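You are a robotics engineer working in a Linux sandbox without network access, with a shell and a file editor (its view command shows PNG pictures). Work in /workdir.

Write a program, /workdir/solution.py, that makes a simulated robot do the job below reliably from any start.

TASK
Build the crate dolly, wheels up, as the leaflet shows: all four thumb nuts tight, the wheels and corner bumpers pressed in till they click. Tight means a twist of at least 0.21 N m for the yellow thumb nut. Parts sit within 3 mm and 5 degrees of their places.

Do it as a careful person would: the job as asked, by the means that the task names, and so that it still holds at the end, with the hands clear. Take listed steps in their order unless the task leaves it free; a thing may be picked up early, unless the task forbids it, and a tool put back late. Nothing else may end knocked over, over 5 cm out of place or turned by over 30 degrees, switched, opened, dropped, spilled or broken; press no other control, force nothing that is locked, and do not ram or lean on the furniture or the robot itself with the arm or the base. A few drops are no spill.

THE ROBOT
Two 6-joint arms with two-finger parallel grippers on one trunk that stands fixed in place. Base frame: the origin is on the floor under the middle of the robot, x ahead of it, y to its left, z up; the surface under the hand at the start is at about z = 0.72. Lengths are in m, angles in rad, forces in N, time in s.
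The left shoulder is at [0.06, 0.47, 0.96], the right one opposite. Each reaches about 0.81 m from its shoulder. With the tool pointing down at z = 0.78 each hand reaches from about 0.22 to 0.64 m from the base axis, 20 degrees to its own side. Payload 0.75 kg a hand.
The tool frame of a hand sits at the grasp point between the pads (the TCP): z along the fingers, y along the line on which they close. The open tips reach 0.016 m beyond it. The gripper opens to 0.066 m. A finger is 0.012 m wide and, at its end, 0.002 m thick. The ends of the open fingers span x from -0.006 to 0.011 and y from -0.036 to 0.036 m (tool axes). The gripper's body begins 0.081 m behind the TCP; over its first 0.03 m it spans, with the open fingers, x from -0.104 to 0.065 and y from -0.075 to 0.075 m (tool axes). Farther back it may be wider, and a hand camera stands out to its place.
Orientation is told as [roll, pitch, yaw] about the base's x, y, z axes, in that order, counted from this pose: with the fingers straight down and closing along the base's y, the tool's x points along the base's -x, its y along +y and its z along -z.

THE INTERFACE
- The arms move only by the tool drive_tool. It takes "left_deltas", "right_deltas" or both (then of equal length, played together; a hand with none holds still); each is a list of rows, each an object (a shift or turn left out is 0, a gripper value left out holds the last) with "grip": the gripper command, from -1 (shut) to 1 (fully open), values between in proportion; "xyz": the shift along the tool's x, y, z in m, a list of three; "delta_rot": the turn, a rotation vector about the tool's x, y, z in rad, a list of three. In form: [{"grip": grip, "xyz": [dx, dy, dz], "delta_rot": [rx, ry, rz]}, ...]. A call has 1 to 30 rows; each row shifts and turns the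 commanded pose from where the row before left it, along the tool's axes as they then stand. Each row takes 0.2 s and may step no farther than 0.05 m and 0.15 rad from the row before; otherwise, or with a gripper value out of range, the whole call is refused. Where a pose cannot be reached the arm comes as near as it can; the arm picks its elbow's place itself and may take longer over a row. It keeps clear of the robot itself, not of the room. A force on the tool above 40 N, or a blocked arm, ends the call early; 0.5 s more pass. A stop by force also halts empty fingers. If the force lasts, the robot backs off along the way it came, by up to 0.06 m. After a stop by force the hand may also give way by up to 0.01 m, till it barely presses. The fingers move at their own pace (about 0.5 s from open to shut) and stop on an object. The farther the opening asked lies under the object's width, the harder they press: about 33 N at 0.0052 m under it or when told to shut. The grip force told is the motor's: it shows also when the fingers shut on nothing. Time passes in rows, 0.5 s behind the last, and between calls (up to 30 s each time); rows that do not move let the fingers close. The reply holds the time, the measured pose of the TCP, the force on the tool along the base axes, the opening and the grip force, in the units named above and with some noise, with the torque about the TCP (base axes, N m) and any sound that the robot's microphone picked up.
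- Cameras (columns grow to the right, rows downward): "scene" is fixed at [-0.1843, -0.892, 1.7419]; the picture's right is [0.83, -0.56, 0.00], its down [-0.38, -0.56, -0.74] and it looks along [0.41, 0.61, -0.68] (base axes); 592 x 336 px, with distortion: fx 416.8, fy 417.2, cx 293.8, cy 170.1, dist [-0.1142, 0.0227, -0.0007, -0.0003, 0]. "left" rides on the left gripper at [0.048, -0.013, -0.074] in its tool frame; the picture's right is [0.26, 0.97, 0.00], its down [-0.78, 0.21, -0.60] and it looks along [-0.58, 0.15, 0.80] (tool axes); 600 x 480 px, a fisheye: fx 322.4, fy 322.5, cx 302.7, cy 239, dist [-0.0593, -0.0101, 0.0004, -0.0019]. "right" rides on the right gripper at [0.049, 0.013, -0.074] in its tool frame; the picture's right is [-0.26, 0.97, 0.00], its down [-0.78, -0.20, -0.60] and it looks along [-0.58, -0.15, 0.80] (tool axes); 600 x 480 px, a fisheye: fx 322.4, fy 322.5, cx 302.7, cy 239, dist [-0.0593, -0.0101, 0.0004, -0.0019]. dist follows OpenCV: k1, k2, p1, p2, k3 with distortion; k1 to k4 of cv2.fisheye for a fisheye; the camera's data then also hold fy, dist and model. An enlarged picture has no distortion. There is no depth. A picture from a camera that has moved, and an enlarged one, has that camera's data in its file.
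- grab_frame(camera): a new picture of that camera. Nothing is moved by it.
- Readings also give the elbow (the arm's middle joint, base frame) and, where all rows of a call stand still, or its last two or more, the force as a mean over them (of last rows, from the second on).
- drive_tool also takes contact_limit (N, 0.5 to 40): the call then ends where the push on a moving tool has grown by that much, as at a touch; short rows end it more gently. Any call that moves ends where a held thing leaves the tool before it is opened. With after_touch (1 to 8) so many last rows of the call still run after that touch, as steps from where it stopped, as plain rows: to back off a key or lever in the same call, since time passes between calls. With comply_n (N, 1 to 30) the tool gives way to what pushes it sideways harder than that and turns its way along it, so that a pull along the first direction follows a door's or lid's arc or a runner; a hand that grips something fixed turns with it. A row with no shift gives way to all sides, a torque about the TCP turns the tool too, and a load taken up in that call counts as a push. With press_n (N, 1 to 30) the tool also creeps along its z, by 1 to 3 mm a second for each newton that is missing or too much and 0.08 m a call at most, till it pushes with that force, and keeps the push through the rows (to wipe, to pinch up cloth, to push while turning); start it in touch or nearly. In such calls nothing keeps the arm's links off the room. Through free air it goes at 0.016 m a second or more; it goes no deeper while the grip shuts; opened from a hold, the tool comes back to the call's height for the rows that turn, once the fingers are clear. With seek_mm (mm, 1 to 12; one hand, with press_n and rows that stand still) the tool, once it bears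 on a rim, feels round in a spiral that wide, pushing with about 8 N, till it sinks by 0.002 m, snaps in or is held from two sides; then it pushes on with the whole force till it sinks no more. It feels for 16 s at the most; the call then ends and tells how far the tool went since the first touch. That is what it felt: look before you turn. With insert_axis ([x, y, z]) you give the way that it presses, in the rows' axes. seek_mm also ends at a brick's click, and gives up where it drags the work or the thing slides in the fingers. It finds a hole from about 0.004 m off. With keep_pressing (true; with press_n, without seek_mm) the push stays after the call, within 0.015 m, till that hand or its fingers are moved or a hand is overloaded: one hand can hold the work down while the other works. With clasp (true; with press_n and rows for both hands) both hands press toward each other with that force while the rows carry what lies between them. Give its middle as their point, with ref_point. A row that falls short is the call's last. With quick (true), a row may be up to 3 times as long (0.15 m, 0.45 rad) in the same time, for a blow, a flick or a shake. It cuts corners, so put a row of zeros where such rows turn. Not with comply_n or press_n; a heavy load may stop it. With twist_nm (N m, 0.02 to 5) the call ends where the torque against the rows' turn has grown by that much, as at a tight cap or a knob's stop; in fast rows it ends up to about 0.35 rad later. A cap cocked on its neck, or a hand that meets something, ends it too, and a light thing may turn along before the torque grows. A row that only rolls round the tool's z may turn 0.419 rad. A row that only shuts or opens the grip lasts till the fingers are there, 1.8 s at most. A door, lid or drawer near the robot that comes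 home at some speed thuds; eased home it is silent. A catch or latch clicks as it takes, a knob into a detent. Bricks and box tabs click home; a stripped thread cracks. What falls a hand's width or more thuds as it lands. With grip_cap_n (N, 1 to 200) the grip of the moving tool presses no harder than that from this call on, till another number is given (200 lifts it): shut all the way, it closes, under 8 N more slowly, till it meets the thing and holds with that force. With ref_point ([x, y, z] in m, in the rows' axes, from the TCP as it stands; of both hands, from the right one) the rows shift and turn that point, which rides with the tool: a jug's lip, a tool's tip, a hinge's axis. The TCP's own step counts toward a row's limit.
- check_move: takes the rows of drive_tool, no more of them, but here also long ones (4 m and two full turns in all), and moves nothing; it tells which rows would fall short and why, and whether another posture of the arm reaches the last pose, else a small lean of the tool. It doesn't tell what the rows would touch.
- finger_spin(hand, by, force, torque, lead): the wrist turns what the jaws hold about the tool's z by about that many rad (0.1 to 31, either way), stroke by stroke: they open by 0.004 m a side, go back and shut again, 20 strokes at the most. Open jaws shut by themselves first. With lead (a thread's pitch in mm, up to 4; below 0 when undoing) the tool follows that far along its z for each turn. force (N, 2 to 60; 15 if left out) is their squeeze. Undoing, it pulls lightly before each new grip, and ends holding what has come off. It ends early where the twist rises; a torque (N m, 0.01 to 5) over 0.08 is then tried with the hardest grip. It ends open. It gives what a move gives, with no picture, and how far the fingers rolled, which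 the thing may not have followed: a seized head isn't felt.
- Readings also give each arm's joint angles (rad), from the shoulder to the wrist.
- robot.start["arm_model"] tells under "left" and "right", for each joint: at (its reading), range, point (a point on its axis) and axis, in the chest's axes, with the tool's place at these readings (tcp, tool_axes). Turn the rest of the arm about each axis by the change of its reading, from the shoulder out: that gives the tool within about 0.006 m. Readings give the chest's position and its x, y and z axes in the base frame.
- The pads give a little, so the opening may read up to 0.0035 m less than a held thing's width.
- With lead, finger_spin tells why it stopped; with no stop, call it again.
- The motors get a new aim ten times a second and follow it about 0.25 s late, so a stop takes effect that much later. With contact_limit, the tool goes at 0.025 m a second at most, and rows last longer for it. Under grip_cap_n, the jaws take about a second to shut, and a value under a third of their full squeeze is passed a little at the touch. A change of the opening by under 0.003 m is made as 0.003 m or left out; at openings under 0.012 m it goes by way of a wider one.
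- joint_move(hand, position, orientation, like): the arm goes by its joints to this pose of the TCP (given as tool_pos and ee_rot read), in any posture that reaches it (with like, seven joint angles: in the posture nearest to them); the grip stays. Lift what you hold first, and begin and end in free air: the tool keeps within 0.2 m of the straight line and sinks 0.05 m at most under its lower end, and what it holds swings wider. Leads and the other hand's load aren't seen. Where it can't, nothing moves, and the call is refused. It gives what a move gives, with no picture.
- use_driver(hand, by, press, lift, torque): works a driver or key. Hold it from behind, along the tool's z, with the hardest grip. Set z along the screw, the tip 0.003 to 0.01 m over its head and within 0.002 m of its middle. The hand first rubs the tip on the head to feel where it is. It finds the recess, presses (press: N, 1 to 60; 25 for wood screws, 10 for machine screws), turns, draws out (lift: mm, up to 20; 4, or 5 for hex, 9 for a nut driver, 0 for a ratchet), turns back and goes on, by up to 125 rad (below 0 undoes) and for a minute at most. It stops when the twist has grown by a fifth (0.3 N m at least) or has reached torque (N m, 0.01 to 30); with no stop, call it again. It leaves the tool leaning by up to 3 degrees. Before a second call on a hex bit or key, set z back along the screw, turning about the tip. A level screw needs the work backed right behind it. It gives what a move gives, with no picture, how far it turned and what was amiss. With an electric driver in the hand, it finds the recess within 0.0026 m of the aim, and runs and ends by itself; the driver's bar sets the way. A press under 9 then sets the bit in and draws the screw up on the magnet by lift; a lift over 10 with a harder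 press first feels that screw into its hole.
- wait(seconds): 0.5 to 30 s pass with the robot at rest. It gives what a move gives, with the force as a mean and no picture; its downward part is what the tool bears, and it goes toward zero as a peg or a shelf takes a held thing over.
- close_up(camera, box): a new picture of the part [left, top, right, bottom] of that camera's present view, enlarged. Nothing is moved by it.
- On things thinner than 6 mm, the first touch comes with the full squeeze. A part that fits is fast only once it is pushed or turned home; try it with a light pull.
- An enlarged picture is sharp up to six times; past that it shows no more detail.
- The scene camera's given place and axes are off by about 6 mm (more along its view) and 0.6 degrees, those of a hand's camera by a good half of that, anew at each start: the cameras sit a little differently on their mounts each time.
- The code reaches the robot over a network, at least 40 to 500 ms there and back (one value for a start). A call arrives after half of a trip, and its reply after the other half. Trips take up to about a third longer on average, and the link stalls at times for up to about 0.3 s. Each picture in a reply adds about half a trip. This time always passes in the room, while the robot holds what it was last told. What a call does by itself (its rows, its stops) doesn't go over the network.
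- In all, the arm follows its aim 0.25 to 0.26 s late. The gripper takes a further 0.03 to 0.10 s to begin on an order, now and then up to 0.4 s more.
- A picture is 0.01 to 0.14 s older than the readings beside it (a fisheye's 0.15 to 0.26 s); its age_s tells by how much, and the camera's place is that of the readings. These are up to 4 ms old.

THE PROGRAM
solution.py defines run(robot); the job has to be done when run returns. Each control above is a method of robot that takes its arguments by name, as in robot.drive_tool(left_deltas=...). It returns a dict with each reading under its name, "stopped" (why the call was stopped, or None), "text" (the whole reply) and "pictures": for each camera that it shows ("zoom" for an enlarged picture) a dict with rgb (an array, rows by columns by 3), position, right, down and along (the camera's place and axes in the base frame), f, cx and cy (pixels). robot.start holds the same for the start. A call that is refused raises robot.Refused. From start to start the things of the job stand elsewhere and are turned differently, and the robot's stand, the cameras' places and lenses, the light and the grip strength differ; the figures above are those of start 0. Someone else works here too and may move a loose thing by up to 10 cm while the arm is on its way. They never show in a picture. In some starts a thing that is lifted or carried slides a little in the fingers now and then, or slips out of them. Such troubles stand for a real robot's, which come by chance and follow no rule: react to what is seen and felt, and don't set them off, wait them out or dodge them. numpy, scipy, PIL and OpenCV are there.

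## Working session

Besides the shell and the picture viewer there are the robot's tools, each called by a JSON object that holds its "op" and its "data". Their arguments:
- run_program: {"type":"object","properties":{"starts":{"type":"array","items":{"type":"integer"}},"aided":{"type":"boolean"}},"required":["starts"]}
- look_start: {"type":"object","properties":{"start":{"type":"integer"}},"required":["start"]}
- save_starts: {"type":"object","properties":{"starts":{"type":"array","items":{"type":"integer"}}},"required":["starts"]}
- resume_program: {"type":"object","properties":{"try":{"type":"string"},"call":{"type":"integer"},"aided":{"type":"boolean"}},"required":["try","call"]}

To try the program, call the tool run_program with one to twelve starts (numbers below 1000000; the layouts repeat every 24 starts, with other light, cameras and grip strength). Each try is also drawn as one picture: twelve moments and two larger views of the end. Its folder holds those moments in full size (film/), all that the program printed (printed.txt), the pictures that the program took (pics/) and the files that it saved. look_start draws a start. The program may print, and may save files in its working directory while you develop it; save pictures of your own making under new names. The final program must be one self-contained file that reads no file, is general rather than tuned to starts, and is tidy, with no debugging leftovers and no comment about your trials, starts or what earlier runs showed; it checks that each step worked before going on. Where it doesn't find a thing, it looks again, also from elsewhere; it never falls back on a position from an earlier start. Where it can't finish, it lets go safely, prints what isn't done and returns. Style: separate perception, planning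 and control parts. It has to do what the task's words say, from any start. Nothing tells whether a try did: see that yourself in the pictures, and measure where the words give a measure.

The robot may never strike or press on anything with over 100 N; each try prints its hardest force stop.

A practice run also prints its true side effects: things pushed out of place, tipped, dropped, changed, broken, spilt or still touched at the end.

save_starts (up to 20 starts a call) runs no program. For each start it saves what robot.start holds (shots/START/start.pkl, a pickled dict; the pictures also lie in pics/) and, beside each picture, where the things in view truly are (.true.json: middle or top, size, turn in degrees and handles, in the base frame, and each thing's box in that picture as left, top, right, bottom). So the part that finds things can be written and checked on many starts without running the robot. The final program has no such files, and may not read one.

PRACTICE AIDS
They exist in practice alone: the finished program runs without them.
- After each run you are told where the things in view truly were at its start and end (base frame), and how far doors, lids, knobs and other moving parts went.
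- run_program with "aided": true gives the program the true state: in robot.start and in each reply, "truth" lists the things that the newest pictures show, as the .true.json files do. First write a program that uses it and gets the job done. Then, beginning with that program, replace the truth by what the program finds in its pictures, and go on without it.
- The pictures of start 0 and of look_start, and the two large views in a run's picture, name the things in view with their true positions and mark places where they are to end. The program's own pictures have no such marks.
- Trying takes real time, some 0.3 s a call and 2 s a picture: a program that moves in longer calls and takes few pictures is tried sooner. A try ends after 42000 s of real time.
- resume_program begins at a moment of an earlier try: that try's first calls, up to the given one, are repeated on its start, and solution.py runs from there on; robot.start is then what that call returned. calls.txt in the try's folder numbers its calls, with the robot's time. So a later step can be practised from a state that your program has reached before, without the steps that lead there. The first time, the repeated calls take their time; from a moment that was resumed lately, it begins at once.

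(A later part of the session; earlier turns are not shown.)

```bash
cd /workdir; ls; cat src/p9_work.py
```

```text
build.py
pics
runs
shots
solution.py
src
src_018
src_020
src_021
src_022
src_022b
src_023
src_024
src_025
src_old
start0
tmp
from p6_sight import *
from p8_plan import *
from contextlib import contextmanager, suppress
# ======================================================================
# Control: the skills
# ======================================================================

class Mover:
    """Takes the hands through free air, one at a time while the other waits at its side."""

    def __init__(self, rig, world):
        self.rig, self.world = rig, world

    def parking(self, hand):
        return tool_pose(0, 0, (0.3, math.copysign(0.5, hand.chain.shoulder[1]), 0.94))

    def park(self, hand):
        if not hand.parked:
            self.go(hand, self.parking(hand))
            hand.parked = True

    def go(self, hand, goal):
        relief, hand.parked = Relief(self.world), False
        tools = route(hand, hand.tool, goal, relief)
        if not tools:
            legs = route(hand, hand.tool, self.parking(hand), relief), route(hand, self.parking(hand), goal, relief)
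            if not all(legs):
                raise Trouble("there is no free way for the hand")
            tools = legs[0] + legs[1]
        hand.trim *= 0.5
        hand.follow(tools, still=2)
        if np.linalg.norm(hand.miss(goal)[:3]) > 14 * MM:
            note("LARGE MISS", hand.miss(goal) * 1000)  #D
            hand.restart()
        note("go", hand.side, len(tools), goal[:3, 3] * 1000, "lean %.0f" % (angle_between(goal[:3, 2], -EZ) / DEG), "q", hand.q * 10, "miss", hand.miss(goal) * 1000)  #D

    def travel(self, hand, goal):
        self.park(hand.other)
        self.go(hand, goal)

    def hover(self, hand, goal):
        """Travel to a pose from which the hand is to go down."""
        goal = within_reach(hand.chain, goal)
        self.travel(hand, goal)
        hand.settle(goal, within=3.5 * MM, turn_within=0.04, tries=3)

    def rise(self, hand, height):
        hand.move(within_reach(hand.chain, shifted(hand.tool, height * EZ)), step=0.008, free=False)


class Skill:
    PEG_WIDTH, PEG_OPENING = 11.4 * MM, 30 * MM

    def __init__(self, rig, world, sight, mover):
        self.rig, self.world, self.sight, self.mover = rig, world, sight, mover

    def touched_deck(self, hard=False):
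        """The deck lies loose: it may have slid a little, or rocked on the blocks."""
        self.rig.belief.loosen("deck", spreads(2, 0.4, 0.008, 0.012) if hard else spreads(0.7, 0.1, 0.002, 0.004))

    def verify(self, hand, seat, rise):
        """The pose on the deck of the seat's part, which must show there at about this height."""
        try:
            view = self.sight.look_at_deck(hand)
            frame, support = self.sight.refit(view, seat.part, spreads(1, 2, 0.015, 0.015),
                                              self.world.deck @ shifted(seat.local, rise * EZ))
            local = inverse(self.world.deck) @ frame
            note("  verify", seat.kind, seat.name, np.array(seat.misfit(local)) * 1000)  #D
            if support < Sight.GONE or not seat.holds(local):
                raise Trouble(f"the {seat} is not on its seat")
        except Trouble:
            self.world.lose(seat.part)
            raise
        return local

    def reach_peg(self, hand, pitch):
        """Bring the open jaws round the near peg on the hand's side."""
        def goal(rise):
            return self.world.deck @ shifted(peg_hold(hand, pitch), rise * EZ)

        hand.grip(self.PEG_OPENING)
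        self.mover.go(hand, within_reach(hand.chain, goal(HOVER)))
        self.sight.look_at_deck(hand)
        hand.move(goal(16 * MM), step=0.008)
        self.sight.look_at_deck(hand)
        hand.settle(goal(14 * MM), within=1.2 * MM, tries=3)
        hand.move(goal(0), step=0.004)
        hand.settle(goal(0), within=1 * MM, tries=2)

    def holds_peg(self, hand):
        return abs(hand.width - self.PEG_WIDTH) < 3 * MM


class Carrying(Skill):
    """Picks a part up and puts it on a seat or down at a spot."""

    ENTRIES = {"brace": STUD_HEIGHT, "fork": STUD_HEIGHT - BRACE_THICKNESS, "wheel": 34 * MM, "bumper": PEG_HEIGHT,
               "nut": STUD_HEIGHT - BRACE_THICKNESS - PLATE_THICKNESS}
    TRIES = {"brace": (8, 0.7), "fork": (8, 0.6), "nut": (12, 0.4), "wheel": (4, 0.7), "bumper": (4, 0.7)}
    TAIL_HOLE = np.array([0, STUD - PIN, 0])
    FALLS = {"brace": 4.5 * MM, "bumper": 3 * MM}
    LAG = 3.5 * MM

    def run(self, step):
        self.pick(step.hand, step.part, step.grip, step.turn)
        if step.seat:
            self.insert(step.hand, step.seat)
        else:
            self.put_down(step.hand, step.spot)

    def pick(self, hand, part, grip, turn):
        def goal(rise=0.0):
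            return shifted(self.world.frame(part) @ PICK_TURNS[part.kind][turn] @ grip.tool, rise * EZ)

        def find(within):
            if not self.sight.locate(self.sight.look(hand), part, within):
                self.world.miss(part)
                raise Trouble(f"the {part.kind} is no longer there")
            if pose_costs(hand, part.kind, goal()[None], grip.fingers, relief, slack=4 * MM)[0] == np.inf:
                raise Trouble(f"the {part.kind} lies otherwise than it seemed")

        relief, skewed = Relief(self.world, [part]), turn >= len(SYMMETRIES[part.kind])
        hand.grip(grip.opening + 8 * MM * skewed)
        self.mover.hover(hand, goal(HOVER))
        find(4)
        hand.move(goal(16 * MM), step=0.01)
        find(1.5)
        hand.settle(goal(12 * MM), within=1.2 * MM, weights=(1, 1, 0.4), tries=3)
        hand.move(goal(), step=0.004)
        hand.settle(goal(), within=1 * MM, tries=2)
        note("  at grip", hand.miss(goal()) * 1000)  #D
        hand.grip(0)
        note("  gripped", hand.width * 1000, hand.squeeze)  #D
        if not -(7.5 if part.kind == "bumper" else 4) * MM < hand.width - grip.width < (6 if skewed else 1.5) * MM:
            part.score, part.tumbled = 0.8 * part.score, True
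            if hand.width < 1 * MM or part.score < 0.5 * LOOKS[part.kind].shown:
                self.world.miss(part)
            self.let_go(hand, grip.opening)
            raise Trouble(f"the fingers did not close on the {part.kind}")
        self.world.put(part, (hand.tool if skewed else goal()) @ inverse(grip.tool), hand.side)
        part.local[:3, 3] -= EY * carry(part.local, MIDDLES[part.kind] * (0, 0, 1))[1]
        hand.load, hand.held_width, part.width = part, min(hand.width, grip.width), grip.width
        self.mover.rise(hand, 30 * MM)

    def let_go(self, hand, opening):
        """Open the jaws, no further than there is room for them, and rise."""
        height = 52 * MM if hand.load and hand.load.kind == "wheel" else 35 * MM
        hand.release(opening)
        hand.load = None
        if hand.width < opening - 4 * MM:
            note("  WEDGED", hand.width * 1000)  #D
            hand.release(hand.width + 0.3 * MM)
        self.mover.rise(hand, height)

    def turned_for(self, hand, place):
        """Of the poses of the load that look the same at this seat or spot, that which suits the hand best."""
        part = hand.load
        costs = place_costs(hand, part.kind, self.world, place, Relief(self.world),
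                            [Grip(inverse(part.local), part.width)], slack=4 * MM)[0]
        if costs.min() == np.inf:
            raise Trouble(f"the {part.kind} cannot be put there as it is held")
        return place.local @ SYMMETRIES[part.kind][costs.argmin()]

    def check_hold(self, hand, goal, within):
        """Look at the load and the deck, and make sure that the load can go on as it is now held."""
        part, held = hand.load, hand.load.local
        view = self.sight.look_at_deck(hand)
        hand.check_load()
        if not self.sight.locate_load(view, within):
            raise Trouble(f"the {part.kind} does not show in the hand")
        if np.linalg.norm(twist_between(held, part.local)[3:]) > 0.15:
            note("  SWUNG", twist_between(held, part.local) * 1000)  #D
            self.mover.rise(hand, 18 * MM)
        fingers = finger_points(hand.width)
        if pose_costs(hand, part.kind, goal(0)[None], fingers, Relief(self.world), slack=5 * MM)[0] == np.inf:
            raise Trouble(f"the {part.kind} has slid too far in the hand")

    def approach(self, hand, place):
        """Bring the load over a seat or a spot; gives the tool's pose for any height over that."""
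        local = self.turned_for(hand, place)

        def goal(rise):
            return self.world.carrier_frame(place.carrier) @ shifted(local, rise * EZ) @ inverse(hand.load.local)

        self.mover.hover(hand, goal(HOVER))
        return goal

    def insert(self, hand, seat):
        """Try round the seat in a growing spiral, and against the drift that the misses show.

        A fork is aimed a little short, as a tail that catches swings up between the pads and slides outwards.
        """
        def aimed(rise):
            return shifted(goal(rise), self.world.deck[:3, :3] @ (offset - drift))

        part, self.rig.clicked = hand.load, False
        entry, rest = self.ENTRIES[seat.kind], UNFASTENED[seat.kind] * (seat.kind == "nut")
        tries, spacing = self.TRIES[seat.kind]
        drift = -0.4 * MM * seat.local[:3, 1] * (seat.kind == "fork")
        goal = self.approach(hand, seat)
        self.check_hold(hand, goal, 3)
        for attempt in range(tries):
            offset = spacing * MM * math.sqrt(attempt) * about_z(2.4 * attempt)[:, 0]
            hand.move(aimed(entry + 5 * MM), step=0.006, free=not attempt)
            self.check_hold(hand, goal, 1.5 if attempt else 0.8)
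            if not self.line_up(hand, aimed, seat):
                continue
            if self.enter(hand, aimed, seat, rest):
                break
            note("  MISS", attempt, "offset", offset * 1000, "drift", drift * 1000, "landing", self.landing(part, seat) * 1000)  #D
            drift = np.clip(drift + 0.4 * (self.landing(part, seat) - offset) * (1, 1, 0), -1.5 * MM, 1.5 * MM)
        else:
            raise Trouble(f"the {seat} does not go on")
        self.world.seat(part, seat, rest)
        seat.done |= seat.kind in PRESS_OPENINGS and self.rig.heard_click()
        self.let_go(hand, part.width + 13 * MM)
        self.touched_deck(hard=seat.kind in PRESS_OPENINGS)
        self.verify(hand, seat, rest)

    def on_deck(self, part):
        return inverse(self.world.deck) @ self.world.frame(part)

    def landing(self, part, seat):
        """On the deck: how far the hole that goes on first is from its place."""
        hole = self.TAIL_HOLE * (seat.kind == "fork")
        return carry(self.on_deck(part), hole) - carry(seat.local, hole)

    def line_up(self, hand, goal, seat):
        """Settle just over the seat; tells whether the load is near enough to go down."""
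        tool = goal(self.ENTRIES[seat.kind] + 2.3 * MM)
        point = carry(hand.load.local, self.TAIL_HOLE * (seat.kind == "fork"))
        hand.settle(tool, within=0.6 * MM, turn_within=0.01, weights=(1, 1, 0.3), tries=6, point=point)
        note("  lined up", hand.miss(tool, point) * 1000)  #D
        return np.linalg.norm(hand.miss(tool, point)[:2]) < 2 * MM

    def enter(self, hand, goal, seat, rest):
        """Go down from just over the seat; tells whether the load is at its rest, or will sink to it when let go."""
        def is_down():
            local = self.on_deck(hand.load)
            return (seat.kind in PRESS_OPENINGS and self.rig.clicked
                    or any(seat.holds(shifted(local, -fall * EZ), 1.8) for fall in (0, self.FALLS.get(seat.kind, 0))))

        height = self.ENTRIES[seat.kind]
        if seat.kind == "fork":
            if not self.hook_tail(hand, goal, seat):
                return False
            height -= 5 * MM
        self.lower(hand, goal, seat, height - 5.5 * MM, rest)
        try:
            self.check_hold(hand, goal, 1.5)
        except Trouble:
            if not is_down():
                raise
        note("  down", np.array(seat.misfit(self.on_deck(hand.load))) * 1000, hand.force)  #D
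        return is_down()

    def hook_tail(self, hand, goal, seat):
        """Sway the hole in a fork's tail down over its stud; tells whether it went on."""
        frame, entry = self.world.deck @ seat.local, self.ENTRIES["fork"]
        depths = np.arange(-1, 7.1, 0.5)
        sways = np.interp(depths, (2, 3, 4.5, 6, 7), (0, 1.3, -1.3, 1.3, 0)) * MM / (PIN - STUD)
        hand.follow([twisted(goal(entry - depth * MM), np.r_[0, 0, 0, sway * frame[:3, 2]], frame[:3, 3])
                     for depth, sway in zip(depths, sways)], free=False)
        self.touched_deck()
        self.check_hold(hand, goal, 1.6)
        landing = self.landing(hand.load, seat)
        note("  hooked", landing * 1000, np.array(seat.misfit(self.on_deck(hand.load))) * 1000, hand.force)  #D
        return landing[2] < entry - 2.2 * MM and math.hypot(*landing[:2]) < 3 * MM

    def lower(self, hand, goal, seat, first, rest):
        """Go down in stages as far as the load follows; for a wheel or a bumper that does not, feel for the way in."""
        def lag(rise):
            return self.on_deck(hand.load)[2, 3] - seat.local[2, 3] - rise

        last = rest - 3 * MM
        for rise in np.linspace(first, last, math.ceil((first - last) / (8 * MM)) + 1):
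            if lag(rise) > 0:
                hand.move(goal(rise), step=0.002, free=False)
            note("  lower", rise * 1000, "lag", lag(rise) * 1000, hand.force)  #D
            if seat.kind in PRESS_OPENINGS and lag(max(rise, self.FALLS.get(seat.kind, 0))) > self.LAG:
                hand.seek(-self.world.deck[:3, 2])
                note("  SEEK", lag(rise) * 1000, (self.on_deck(hand.load) - seat.local)[:2, 3] * 1000, hand.force)  #D
                self.touched_deck(hard=True)
                if lag(max(rise, rest)) < self.LAG:
                    dragged = self.landing(hand.load, seat) * (1, 1, 0)
                    self.rig.belief.frames["deck"] = self.world.deck @ pose(0.7 * dragged)
            if lag(max(rise, rest)) > self.LAG:
                break
        self.touched_deck()

    def put_down(self, hand, spot):
        part = hand.load
        goal = self.approach(hand, spot)
        view = self.sight.look_at_deck(hand) if spot.carrier == "deck" else self.sight.look(hand)
        hand.check_load()
        self.sight.locate_load(view, 3)
        if strain(hand.chain, goal(0), 5 * MM) == np.inf:
            raise Trouble(f"the {part.kind} has slid too far in the hand")
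        hand.move(goal(10 * MM), step=0.008)
        hand.settle(goal(8 * MM), within=1.2 * MM, weights=(1, 1, 0.4), tries=3)
        hand.move(goal(-2 * MM), step=0.003, free=False)
        self.world.put(part, self.world.frame(part), spot.carrier)
        part.regrips += 1
        self.let_go(hand, part.width + 13 * MM)
        if not self.sight.locate(self.sight.look(hand), part, 3):
            self.world.lose(part)

    def abandon(self, hand):
        """Lower the load, turned as it is, at the lowest place nearby, and let go."""
        part, relief = hand.load, Relief(self.world)
        points = hand_points(hand)
        shifts = table_grid(0.02, (-0.1, -0.1), (0.11, 0.11)).reshape(-1, 3) * (1, 1, 0)
        tools = np.array([shifted(hand.tool, shift) for shift in shifts])
        tools[:, 2, 3] -= relief.gaps(tools, points, Relief.ROOMY)
        fitting = np.isfinite(strain(hand.chain, tools, 6 * MM)) & self.world.over_mat(tools[:, :3, 3], -0.03)
        tool = tools[np.argmin(tools[:, 2, 3] + 0.1 * np.linalg.norm(shifts, axis=1) + ~fitting)]
        with suppress(Trouble):
            self.mover.travel(hand, within_reach(hand.chain, shifted(tool, 25 * MM * EZ)))
        with suppress(Trouble):
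            hand.move(shifted(hand.tool, -relief.gaps(hand.tool, points, Relief.TIGHT) * EZ), step=0.005, free=False)
        self.world.lose(part)
        self.let_go(hand, part.width + 13 * MM)


class Nudging(Skill):
    """Pushes a part that cannot be gripped as it lies, with the shut fingers."""

    def run(self, step):
        hand, part = step.hand, step.part
        hand.grip(FULL_WIDTH)
        self.mover.hover(hand, shifted(self.world.frame(part) @ step.start, HOVER * EZ))
        if not self.sight.locate(self.sight.look(hand), part, 4):
            self.world.miss(part)
            raise Trouble(f"the {part.kind} is no longer there")
        try:
            self.push(hand, self.world.frame(part) @ step.start, self.world.frame(part) @ step.end)
        finally:
            self.world.lose(part)

    def push(self, hand, start, end):
        hand.grip(0)
        hand.move(shifted(start, 15 * MM * EZ), step=0.008)
        hand.settle(shifted(start, 12 * MM * EZ), within=1.5 * MM, tries=3)
        hand.move(start, step=0.004)
        hand.move(end, step=0.003, free=False)
        self.touched_deck(hard=True)
        self.mover.rise(hand, 50 * MM)


class Screwing(Skill):
    """Runs a nut down with the wrist, stroke by stroke, till the wrist feels it grow tight."""

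    PITCH, WIDTH, OPENING, UNSURE = 1.25 * MM, 28.5 * MM, 42 * MM, 2.2 * MM
    ROLL, LONG_STEP, SHORT_STEP = 2.7, 0.3, 0.08
    SEATED = 0.2
    TIGHT = {1: 0.48, 2: 0.41, 4: 0.36, 7: 0.31}
    steadied, roll = False, 0.0

    def run(self, step):
        hand, seat = step.hand, step.seat
        hand.grip(self.OPENING)
        self.mover.hover(hand, self.tool(hand, seat, -self.ROLL, HOVER))
        with self.steadying(hand.other, step.peg_pitch):
            self.run_home(hand, seat)

    @contextmanager
    def steadying(self, helper, pitch):
        """Meanwhile the other hand keeps the deck from turning, if it can get at a peg."""
        self.steadied = False
        if pitch is not None:
            self.reach_peg(helper, pitch)
            helper.grip(0)
            self.steadied = self.holds_peg(helper)
            note("  steadied", helper.width * 1000, helper.force)  #D
            self.touched_deck()
        try:
            yield
        finally:
            if pitch is not None:
                note("  helper", helper.width * 1000, helper.force, helper.miss(self.world.deck @ peg_hold(helper, pitch)) * 1000)  #D
                helper.release(self.PEG_OPENING)
                self.mover.rise(helper, 35 * MM)
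                self.touched_deck()

    def run_home(self, hand, seat):
        self.measure(hand, seat)
        hand.move(self.tool(hand, seat, -self.ROLL, 14 * MM), step=0.01)
        height, stalls = self.measure(hand, seat), 0
        hand.settle(self.tool(hand, seat, -self.ROLL, 12 * MM), within=1.5 * MM, weights=(1, 1, 0.4), tries=3)
        hand.move(self.tool(hand, seat, -self.ROLL), step=0.004)
        while stalls < 3 and not self.stroke(hand, seat, height):
            hand.settle(self.tool(hand, seat, self.roll), within=2.5 * MM, turn_within=0.2, tries=2)
            hand.follow(self.turning(hand, seat, self.roll, -self.ROLL), quick=True)
            before, height = height, self.measure(hand, seat)
            stalls += before - height < 0.25 * self.PITCH
        self.mover.rise(hand, 35 * MM)
        seat.leeway += 0.5 * MM
        if stalls == 3 or self.measure(hand, seat) > 1.8 * MM + seat.leeway:
            seat.part.twists = []
            raise Trouble(f"the {seat} does not run home")
        seat.done = True

    def measure(self, hand, seat):
        """How far the nut still is above its seat."""
        local = self.verify(hand, seat, seat.misfit(seat.part.local)[1])
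        seat.part.local = shifted(seat.local, max(0, seat.misfit(local)[1]) * EZ)
        return seat.misfit(local)[1]

    def tool(self, hand, seat, roll, rise=0.0):
        """The tool round the nut, with the last joint at this angle."""
        frame = self.world.deck @ shifted(seat.part.local, rise * EZ)
        return frame @ spinning_pose((hand.chain.solve(frame @ spinning_pose(0))[5] - roll) / DEG)

    def turning(self, hand, seat, start, end, sink=0.0):
        shares = np.linspace(0, 1, math.ceil(abs(end - start) / 0.4) + 1)[1:]
        return [self.tool(hand, seat, start + share * (end - start), -sink * share) for share in shares]

    def holds_nut(self, hand, seat):
        miss = hand.miss(self.tool(hand, seat, self.roll))
        return abs(hand.width - self.WIDTH) < 1.7 * MM and np.linalg.norm(miss[:3]) < 5 * MM

    def stroke(self, hand, seat, height):
        """Grip the nut and turn it, at one go as far as it is sure to run free; tells whether it is tight."""
        free = np.clip((height - self.UNSURE) / self.PITCH * 2 * math.pi - self.ROLL, -self.ROLL, self.ROLL)
        hand.settle(self.tool(hand, seat, -self.ROLL), within=0.9 * MM, turn_within=0.015, tries=3)
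        hand.grip(0)
        note("  on nut", hand.width * 1000, hand.miss(self.tool(hand, seat, -self.ROLL)) * 1000)  #D
        self.roll = -self.ROLL
        try:
            if not self.holds_nut(hand, seat):
                note("  BAD GRIP")  #D
                return False
            if free > -self.ROLL:
                hand.follow(self.turning(hand, seat, -self.ROLL, free, 1 * MM), free=False, force=-2 * EZ, quick=True)
                note("  free", free, hand.miss(self.tool(hand, seat, free)) * 1000, hand.force, -hand.torque[2] * -1)  #D
            self.roll = free
            return self.tighten(hand, seat)
        finally:
            hand.release(self.OPENING)
            self.touched_deck(hard=free < self.ROLL and not self.steadied)

    def tighten(self, hand, seat):
        """Turn on by feel till the stroke ends or the pads slip; tells whether the nut is tight.

        The hand bears down on a deck that is not held.
        """
        twists, deck, turned = seat.part.twists, self.world.deck, 0.0
        step, width = self.SHORT_STEP, hand.width
        while self.roll < self.ROLL:
            self.roll = min(self.roll + step, self.ROLL)
            weight = 4 if self.steadied else 10 + 8 * ramp(turned, 0.01, 0.05)
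            hand.follow([self.tool(hand, seat, self.roll, -1 * MM)], free=False, force=-weight * EZ)
            twists.append(-hand.torque @ hand.tool[:3, 2])
            note("  turn %.2f lag %.0f twist %.2f" % (self.roll, (hand.goal - hand.q)[5] * 1000, twists[-1]), hand.force, hand.width * 1000, hand.miss(self.tool(hand, seat, self.roll))[:3] * 1000)  #D
            if twists[-1] > self.SEATED and not self.steadied:
                self.touched_deck()
                self.rig.belief.loosen_about("deck", self.world.frame(seat.part)[:3, 3], 0.3 * step)
                self.sight.look_at_deck(hand)
                turned = -twist_between(deck, self.world.deck)[5]
                note("  turned", turned * 1000)  #D
            if self.is_tight(twists, turned):
                return True
            if hand.width < width - 1.3 * MM:
                note("  SLIPPED")  #D
                return False
            step = self.SHORT_STEP if max(twists[-2:]) > self.SEATED else self.LONG_STEP
        return False

    def is_tight(self, twists, turned):
        """By the hardest twists felt, or by the deck's going round with the nut."""
        return (any(np.greater(twists, twist).sum() >= count for count, twist in self.TIGHT.items())
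                or turned > 0.06 and max(twists) > 0.39 - 0.7 * turned)


class Pressing(Skill):
    """Presses a wheel or a bumper home with the fingertips till it clicks."""

    FORCES = (10, 17, 23, 28, 32, 36)
    MOST_FORCE, MOST_PRESSES = 33, 3

    def run(self, step):
        hand, seat = step.hand, step.seat

        def goal(rise):
            return self.world.deck @ pose(seat.local[:3, 3] + rise * EZ) @ step.tool

        hand.grip(PRESS_OPENINGS[seat.kind])
        self.mover.hover(hand, goal(20 * MM))
        self.verify(hand, seat, 0.0)
        hand.settle(goal(5 * MM), within=1 * MM, weights=(1, 1, 0.4), tries=4)
        clicked_before = self.rig.heard_click()
        hand.move(goal(0), step=0.003, free=False)
        for force in self.FORCES:
            hand.follow([goal(0)], free=False, force=-force * self.world.deck[:3, 2], point=(TIP_MIDDLE, 0, TIP))
            note("  press", force, hand.force, hand.torque, "miss", hand.miss(goal(0), (TIP_MIDDLE, 0, TIP)) * 1000, int(self.rig.clicked))  #D
            if self.rig.clicked or hand.force[2] > self.MOST_FORCE:
                break
        seat.done = self.rig.heard_click() or clicked_before
        hand.move(goal(0), step=0.01, free=False)
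        self.touched_deck(hard=True)
        self.mover.rise(hand, 25 * MM)
        if not seat.done:
            seat.silent_presses += 1
            seat.done = seat.silent_presses >= self.MOST_PRESSES
            raise Trouble(f"the {seat} has not clicked")


class Shifting(Skill):
    """Moves the deck with both hands by its near pegs, with that edge raised over the blocks."""

    TILT = 0.11

    def run(self, step):
        world, hands = self.world, list(self.rig.hands.values())
        for hand in hands:
            self.mover.park(hand)
        for hand in hands:
            self.reach_peg(hand, step.pitch)
        self.rig.drive({hand: [] for hand in hands}, 0, 0)
        note("  pegs", [hand.width * 1000 for hand in hands])  #D
        holds = {hand: inverse(world.deck) @ hand.tool for hand in hands}
        start = self.station(holds)
        try:
            if not all(map(self.holds_peg, hands)):
                raise Trouble("the fingers did not close on the pegs")
            self.lead(holds, lifted_deck(start, self.TILT), 0.004)
            self.lead(holds, lifted_deck(step.station, self.TILT), 0.006)
            self.lead(holds, lifted_deck(2 * np.array(step.station) - self.station(holds), self.TILT), 0.002)
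        finally:
            self.set_down(holds)

    def station(self, holds):
        """Where the deck is on the mat, by the hands that hold it."""
        decks = [inverse(self.world.mat) @ hand.tool @ inverse(hold) for hand, hold in holds.items()]
        return np.mean(decks, axis=0)[:2, 3]

    def lead(self, holds, local, step):
        frames = line(self.world.deck, self.world.mat @ local, step, 0.012)
        self.rig.belief.frames["deck"] = frames[-1]
        self.rig.drive({hand: hand.aims([frame @ hold for frame in frames]) for hand, hold in holds.items()})
        note("  lead", self.station(holds) * 1000, [(hand.miss(frames[-1] @ hold) * 1000, hand.force) for hand, hold in holds.items()])  #D

    def set_down(self, holds):
        station = self.station(holds)
        resting = resting_deck(station)
        self.lead(holds, twisted(resting, np.r_[0, 0, -1 * MM, 0, 0, 0]), 0.004)
        self.rig.drive({hand: [hand.relaxed()] for hand in holds}, 1, self.PEG_OPENING)
        self.rig.belief.place("deck", self.world.mat @ resting, spreads(3, 1, 0.012, 0.01))
        for hand in holds:
            self.mover.rise(hand, 50 * MM)
        for hand in holds:
            self.sight.look_at_deck(hand)
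        note("  deck at", twist_between(resting, inverse(self.world.mat) @ self.world.deck) * 1000, "from", station * 1000)  #D
```

```bash
cd /workdir; cat src/p5_hand.py; cat src/p10_job.py
```

```text
from p0_base import *
from p2_kin import *
from p1b_kit import *
from p4_belief import *
# ======================================================================
# Control: the arms
# ======================================================================

SIDES = ("left", "right")


class Trouble(Exception):
    """A step did not go as it should."""


class Stopped(Trouble):
    """The robot ended a move by itself."""


def read_pose(reply, side):
    axes = Rotation.from_euler("xyz", reply[side + "_ee_rot"]).as_matrix() @ DOWN
    return pose(reply[side + "_tool_pos"], axes)


class Hand:
    """One arm. Poses are true ones; the commands lead them by the joints' sag and friction."""

    SAG = np.array([[0, -2.5, 0, 0, 1.5, 0], [0, -28, -9, 0, 0, 0]]) * 1e-3
    BAND = np.array([[2, 1.5, 5.5, 2, 2, 1.5], [0, 16.5, 0, 0, 0, 0]]) * 1e-3
    MOST_TRIM = np.array([[35, 35, 35, 35, 35, 35], [3, 9, 4, 3, 3, 3]]) * 1e-3
    REVERSAL = 1.2e-3
    STRETCHING = unit(np.array([0.0, 1, -2, 0, 1, 0]))
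    STIFFNESS = np.array([43, 265, 227, 10.4, 37, 10.4]) * 1.5

    def __init__(self, rig, side):
        self.rig, self.side = rig, side
        self.chain = rig.belief.chains[side]
        self.command = read_pose(rig.robot.start, side)
        self.way = np.zeros(6)
        self.trim, self.drift = np.zeros((2, 6)), np.zeros(3)
        self.mount = self.given_mount = None
        self.load, self.held_width, self.parked = None, 0.0, False
        self.read(rig.robot.start)
        self.goal = self.q

    def read(self, reply):
        self.note(read_pose(reply, self.side))
        self.joints = reply[self.side + "_joint angles"]
        self.width = reply[self.side + "_width"]
        self.squeeze = reply[self.side + "_finger_force"]
        self.force = np.array(reply[self.side + "_contact_force"])
        self.torque = np.array(reply[self.side + "_torque"])

    def note(self, reading):
        self.q = self.chain.solve(reading)
        self.rig.belief.follow(self.side, self.q)

    @property
    def tool(self):
        return self.rig.belief.true_tool(self.side, self.q)

    @property
    def other(self):
        return next(hand for hand in self.rig.hands.values() if hand is not self)

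    def reading_for(self, tool):
        return self.rig.belief.reading_for(self.side, tool)

    def lead(self, q):
        loads = self.chain.loads(q)
        sag, band = self.SAG[0] + self.SAG[1] * loads, self.BAND[0] + self.BAND[1] * np.abs(loads)
        return sag + self.trim[0] + np.maximum(band + self.trim[1], 0) * self.way

    def aim(self, q):
        """The command that brings the joints from their last goal to these readings."""
        self.way = np.clip(self.way + (q - self.goal) / self.REVERSAL, -1, 1)
        self.goal = q
        return shifted(self.chain.forward(q + self.lead(q)), self.drift)

    def aims(self, tools, force=(0, 0, 0), point=(0, 0, 0)):
        """The commands for these poses, with the joints wound up to press with this force at a point of the tool."""
        commands = []
        for tool in tools:
            q = self.reading_for(tool)
            torques = self.chain.jacobian(q).T @ np.r_[force, np.cross(tool[:3, :3] @ point, force)]
            commands.append(self.aim(q + torques / self.STIFFNESS))
        return commands

    def relaxed(self):
        """The command under which the joints rest where they are, in the middle of their friction."""
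        self.goal, self.way = self.q, np.zeros(6)
        return self.aim(self.q)

    def learn_lag(self):
        """After a move through free air: lead further where the tool or a joint fell short, and start from here.

        A lack of stretch counts less for the joints, as a small one takes large turns.
        """
        short = self.goal - self.q
        self.drift += 0.1 * np.clip(self.chain.jacobian(self.q)[:3] @ short, -6 * MM, 6 * MM)
        short = np.clip(short - 0.5 * self.STRETCHING * (self.STRETCHING @ short), -0.02, 0.02)
        self.trim = np.clip(self.trim + [0.3 * short, 0.15 * short * self.way], -self.MOST_TRIM, self.MOST_TRIM)
        self.goal = self.q

    def restart(self):
        """Tell the robot to stay as it is: after a stop or a shortfall it has changed its command."""
        self.drift *= 0
        command = self.relaxed()
        angles = Rotation.from_matrix(command[:3, :3] @ DOWN).as_euler("xyz")
        try:
            self.rig.read(self.rig.robot.joint_move(hand=self.side, position=command[:3, 3].tolist(),
                                                    orientation=angles.tolist(), like=list(self.joints)))
        except self.rig.robot.Refused:
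            note("RESTART REFUSED")  #D
            command = self.chain.forward(self.q)
        self.command, self.goal = command, self.q

    def follow(self, tools, still=1, free=True, force=(0, 0, 0), point=(0, 0, 0), quick=False):
        self.rig.drive({self: self.aims(tools, force, point)}, still, quick=quick)
        if free:
            self.learn_lag()

    def seek(self, way):
        """Let the robot feel for the hole that the load has missed."""
        try:
            self.rig.send({self: [{}] * 3}, press_n=8, seek_mm=3, insert_axis=(way @ self.tool[:3, :3]).tolist())
        except Stopped:
            self.check_load()
        else:
            self.restart()

    def holds_load(self):
        return self.squeeze > 8 and self.width > self.held_width - 4 * MM

    def check_load(self):
        if not self.holds_load():
            raise Trouble(f"the {self.load.kind} has left the hand")

    def move(self, tool, step=0.02, turn_step=0.1, **options):
        start = self.rig.belief.true_tool(self.side, self.goal)
        self.follow(line(start, tool, step, turn_step), **options)

    def miss(self, tool, point=(0, 0, 0)):
        """The twist from where the tool is to this pose, taken at a point that rides with the tool."""
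        return twist_between(self.tool @ pose(point), tool @ pose(point))

    def settle(self, tool, within=0.7 * MM, turn_within=0.012, tries=5, point=(0, 0, 0), weights=(1, 1, 1)):
        """Correct the pose in free air till it is near enough; after a jump past it there are a few more tries."""
        far_off, miss = 0, self.miss(tool, point)
        for left in range(tries, -4, -1):
            before, miss = miss, self.miss(tool, point)
            excess = np.linalg.norm(miss[:3] * weights) - within
            if excess < 0 and np.linalg.norm(miss[3:]) < turn_within:
                return
            far_off = (far_off + 1) * (np.linalg.norm(miss[:3]) > 5 * MM + within and miss[:3] @ before[:3] > 0)
            if far_off == 5 or far_off >= 3 and self.force @ unit(miss[:3]) < -7:
                self.trim *= 0
                self.restart()
                raise Trouble("something is in the way of the hand")
            jumped = excess > 1.2 * MM and distance(before[:3], miss[:3]) > 2 * MM
            if left <= -3 * jumped:
                return
            self.follow([tool])

    def grip(self, width):
        if width == 0 or abs(width - self.width) > 2 * MM:
            self.rig.drive({self: []}, 0, width)

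    def release(self, width):
        """Stop pushing and twisting, then open the jaws."""
        self.rig.drive({self: [self.relaxed()]}, 1, width)


class Rig:
    """The robot with both arms."""

    ROWS = 30

    def __init__(self, robot):
        self.robot = robot
        chest = np.array(robot.start["chest position"])
        self.belief = Belief({side: Chain(chest + robot.start["arm_model"][side]["point"][1]) for side in SIDES})
        self.hands = {side: Hand(self, side) for side in SIDES}
        self.clicked = False

    def read(self, reply):
        for hand in self.hands.values():
            hand.read(reply)
        self.clicked |= any(sound in str(reply.get("heard")) for sound in ("snap", "click"))

    def heard_click(self):
        """Whether there was a click since this was last asked."""
        clicked, self.clicked = self.clicked, False
        return clicked

    def send(self, rows, **options):
        try:
            reply = self.robot.drive_tool(**{hand.side + "_deltas": steps for hand, steps in rows.items()}, **options)
        except self.robot.Refused as refusal:
            for hand in rows:
                hand.restart()
            raise Trouble(f"the move was refused: {refusal}")
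        self.read(reply)
        if reply["stopped"] or "out of reach" in reply["text"]:
            note("STOP", [line for line in reply["text"].split("\n") if "out of reach" in line or line.startswith("stopped")])  #D
            fell_short = max(np.abs(hand.goal - hand.q).max() for hand in rows) > 0.08
            for hand in rows:
                hand.restart()
            if reply["stopped"] or fell_short:
                raise Stopped(reply["stopped"] or "the arm cannot go there")

    def drive(self, commands, still=1, width=None, quick=False):
        """Take the hands through lists of commanded poses of equal length, rest, and then set the jaws."""
        rows = {hand: [] for hand in commands}
        for targets in zip(*commands.values()):
            count = max(len(line(hand.command, target, 0.045, 0.44 if quick else 0.14))
                        for hand, target in zip(commands, targets))
            for hand, target in zip(commands, targets):
                start = hand.command
                for k in range(count):
                    after = blend(start, target, (k + 1) / count)
                    step = inverse(hand.command) @ after
                    rows[hand].append({"xyz": step[:3, 3].tolist(), "delta_rot": turn_vector(step).tolist()})
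                    hand.command = after
        last = [{}] * still + ([] if width is None else [{"grip": float(min(2 * width / FULL_WIDTH - 1, 1))}])
        rows = {hand: steps + last for hand, steps in rows.items()}
        for first in range(0, len(next(iter(rows.values()))), self.ROWS):
            self.send({hand: steps[first:first + self.ROWS] for hand, steps in rows.items()}, quick=quick)
from p9_work import *
from devlog import checkpoint  #D
from contextlib import suppress
# ======================================================================
# The job
# ======================================================================

class Scout(Skill):
    """Looks over the table from above."""

    PLACES = [(0.02, 0.12), (None, 0.10), (None, 0.30), (None, 0.50),
              (0.04, 0.50), (0.02, 0.30), (0.17, 0.30), (0.18, 0.50)]
    STANCES = [(0.22, 0.0), (0.19, 0.9), (0.26, -0.9), (0.2, 2.2)]
    MOST_LOOKS = 40

    def points(self, side):
        """Points to look at on one side: over the mat, beside it, and along the table's front."""
        x, y = self.world.mat[:2, 3]
        sign = 1 if side == "left" else -1
        return [np.array([TABLE_LOW[0] + 0.1 if ahead is None else x + ahead, y + sign * aside, MAT_TOP])
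                for ahead, aside in self.PLACES]

    def view(self, point, kinds=KINDS[1:], thorough=False, away=0.24, swing=0.0):
        """Scan the table round a point with a hand that can see there; gives the places worth a closer look."""
        point = np.r_[point[:2], max(MAT_TOP, self.world.ground(point))]
        nearer = self.rig.hands["left" if point[1] > self.world.mat[1, 3] else "right"]
        for hand in (nearer, nearer.other):
            tool = viewpoint(hand, point, away, swing)
            if tool is not None:
                hand.grip(FULL_WIDTH)
                lack = 14 * MM - Relief(self.world).gaps(tool, hand_points(hand), Relief.WIDE)
                self.mover.travel(hand, within_reach(hand.chain, shifted(tool, max(lack, 0) * EZ)))
                return self.sight.scan(self.sight.look(hand), kinds, point if thorough else None)
        return []

    def survey(self):
        for side in ("right", "left"):
            for point in self.points(side):
                with suppress(Trouble):
                    self.view(point)

    def search(self, kind, attempt):
        """Look for a missing part, outwards from where one was seen last, and at each attempt from another side."""
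        on_deck = [self.world.deck[:3, 3] + (0.06 * sx, 0.1 * sy, 0) for sx, sy in CORNERS]
        points = self.points("left") + self.points("right") + on_deck
        if kind in self.world.last_seen:
            points.insert(0, self.world.last_seen[kind])
        missing, seen = self.world.missing(kind), []
        while points and self.world.missing(kind) >= missing:
            seen.append(points.pop(0))
            with suppress(Trouble):
                for hint in self.view(seen[-1], [kind], True, *self.STANCES[attempt % len(self.STANCES)]):
                    planned = np.array(seen + points)[:, :2]
                    if len(planned) < self.MOST_LOOKS and np.linalg.norm(planned - hint[:2], axis=1).min() > 0.04:
                        note("  hint", hint * 1000)  #D
                        points.append(hint)
            points.sort(key=lambda point: distance(point[:2], seen[0][:2]) + 0.7 * distance(point[:2], seen[-1][:2]))
        return self.world.missing(kind) < missing

    def find_deck(self):
        """Look for the deck from above: near where it was, and then wherever its colour shows."""
        views = [self.sight.grab("scene")]
        self.world.deck_found = True
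        for side, hand in self.rig.hands.items():
            self.mover.travel(hand, viewpoint(hand, self.points(side)[0], 0.3))
            views.append(self.sight.take(hand))
            self.sight.anchor(views[-1], "mat")
            if self.sight.regain_deck(views[-1], self.world.deck):
                return
        deck = find_deck(views)
        resting = self.world.mat @ resting_deck((inverse(self.world.mat) @ deck)[:2, 3])
        guess = twisted(resting, np.r_[0, 0, 0, 0, 0, turn_vector(deck @ inverse(resting))[2]])
        if not self.sight.regain_deck(views[-1], guess):
            raise Trouble("the deck does not show")


class Job:
    MOST_STEPS, MOST_TROUBLES, MOST_IMPASSES = 200, 40, 7

    def __init__(self, robot):
        self.rig = Rig(robot)
        self.world = World(self.rig.belief)
        self.sight = Sight(self.rig, self.world)
        self.mover = Mover(self.rig, self.world)
        self.planner = Planner(self.rig.hands, self.world)
        self.scout, self.carrying, self.nudging, self.screwing, self.pressing, self.shifting = (
            skill(self.rig, self.world, self.sight, self.mover)
            for skill in (Scout, Carrying, Nudging, Screwing, Pressing, Shifting))
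        self.searches = Counter()
        self.troubles = self.unloadings = 0

    def begin(self):
        self.sight.place_deck_and_mat(self.rig.robot.start["pictures"])
        for hand in self.rig.hands.values():
            hand.restart()
        self.scout.survey()

    def build(self):
        for _ in range(self.MOST_STEPS):
            if not self.world.stages() or self.troubles >= self.MOST_TROUBLES:
                return
            checkpoint(self)  #D
            step = None
            try:
                if self.tidy_up() or self.find_missing():
                    continue
                step, self.unloadings = self.planner.next_step(self.world.stages()), 0
                note("STEP", describe(step))  #D
                if step:
                    self.planner.nudges += isinstance(step, Nudge)
                    self.skill_for(step).run(step)
                    self.planner.impasses *= not getattr(step, "seat", None)
                elif self.planner.impasses < self.MOST_IMPASSES:
                    self.reconsider()
                else:
                    return
            except (Trouble, ValueError) as trouble:  #D
            #R except (Trouble, ValueError):
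                note("TROUBLE", trouble, "" if isinstance(trouble, Trouble) else __import__("traceback").format_exc())  #D
                self.troubles += 1
                if step:
                    self.planner.blame(step)

    def skill_for(self, step):
        if isinstance(step, Fasten):
            return self.screwing if step.seat.kind == "nut" else self.pressing
        return {Carry: self.carrying, Nudge: self.nudging, Shift: self.shifting}[type(step)]

    def reconsider(self):
        """With no step in sight: look anew, in turn at the parts that are needed and at the whole table."""
        self.planner.relent()
        if self.planner.impasses % 2:
            for part in self.world.loose():
                part.score *= 0.8
            for part in self.world.loose(self.world.stages()[0][0].kind):
                self.scout.view(self.world.frame(part)[:3, 3], [part.kind], True, 0.2)
        else:
            for part in self.world.loose():
                self.world.forget(part)
            self.searches.clear()
            self.scout.survey()

    def tidy_up(self):
        """Deal with what a failed step has left: a lost load, a lost deck, a load that is still held."""
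        for hand in self.rig.hands.values():
            if hand.load and not hand.holds_load():
                self.world.lose(hand.load)
                hand.load = None
                return True
        if not self.world.deck_found:
            self.scout.find_deck()
            return True
        for hand in self.rig.hands.values():
            if hand.load:
                self.unload(hand)
                return True
        return False

    def unload(self, hand):
        """Put the load down at a free spot; failing that twice, just where it is."""
        self.unloadings += 1
        step = self.planner.spot_for_load(hand) if self.unloadings < 3 else None
        if step:
            self.carrying.put_down(hand, step.spot)
        else:
            self.carrying.abandon(hand)

    def find_missing(self):
        """Look for parts that are not accounted for; for those of later steps only once."""
        needed = self.world.stages()[0][0].kind
        for kind in KINDS:
            if self.world.missing(kind) > 0 and self.searches[kind] < (4 if kind == needed else 1):
                note("SEARCH", kind, self.searches[kind])  #D
                self.searches[kind] += 1
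                if self.scout.search(kind, self.searches[kind] - 1):
                    self.searches[kind] = 0
                return True
        return False

    def finish(self):
        """Let go of what is still held, take the hands clear, and tell what is left to do."""
        for hand in self.rig.hands.values():
            with suppress(Trouble):
                if hand.load:
                    self.carrying.abandon(hand)
                self.mover.park(hand)
        undone = [str(seat) for seat in self.world.seats if not seat.done]
        silent = [str(seat) for seat in self.world.seats if seat.silent_presses >= Pressing.MOST_PRESSES]
        print("Not done: " + ", ".join(undone) if undone else "The dolly is built.")
        if silent:
            print("Pressed with full force, but not heard to click: " + ", ".join(silent))


def describe(step):  #D
    if isinstance(step, Carry):  #D
        return "carry %s %s %s grip %d cost %.1f to %s" % (step.hand.side, step.part.kind, step.part.local[:3, 3] * 1000, GRIPS[step.part.kind].index(step.grip), step.cost, step.seat.name if step.seat else (step.spot.carrier, step.spot.local[:3, 3] * 1000))  #D
    return "fasten %s %s %s cost %.1f" % (step.hand.side, step.seat.kind, step.seat.name, step.cost) if isinstance(step, Fasten) else str(step)  #D


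def run(robot):
    cv2.setNumThreads(1)
    job = Job(robot)
    try:
        job.begin()
        job.build()
    finally:
        job.finish()
```

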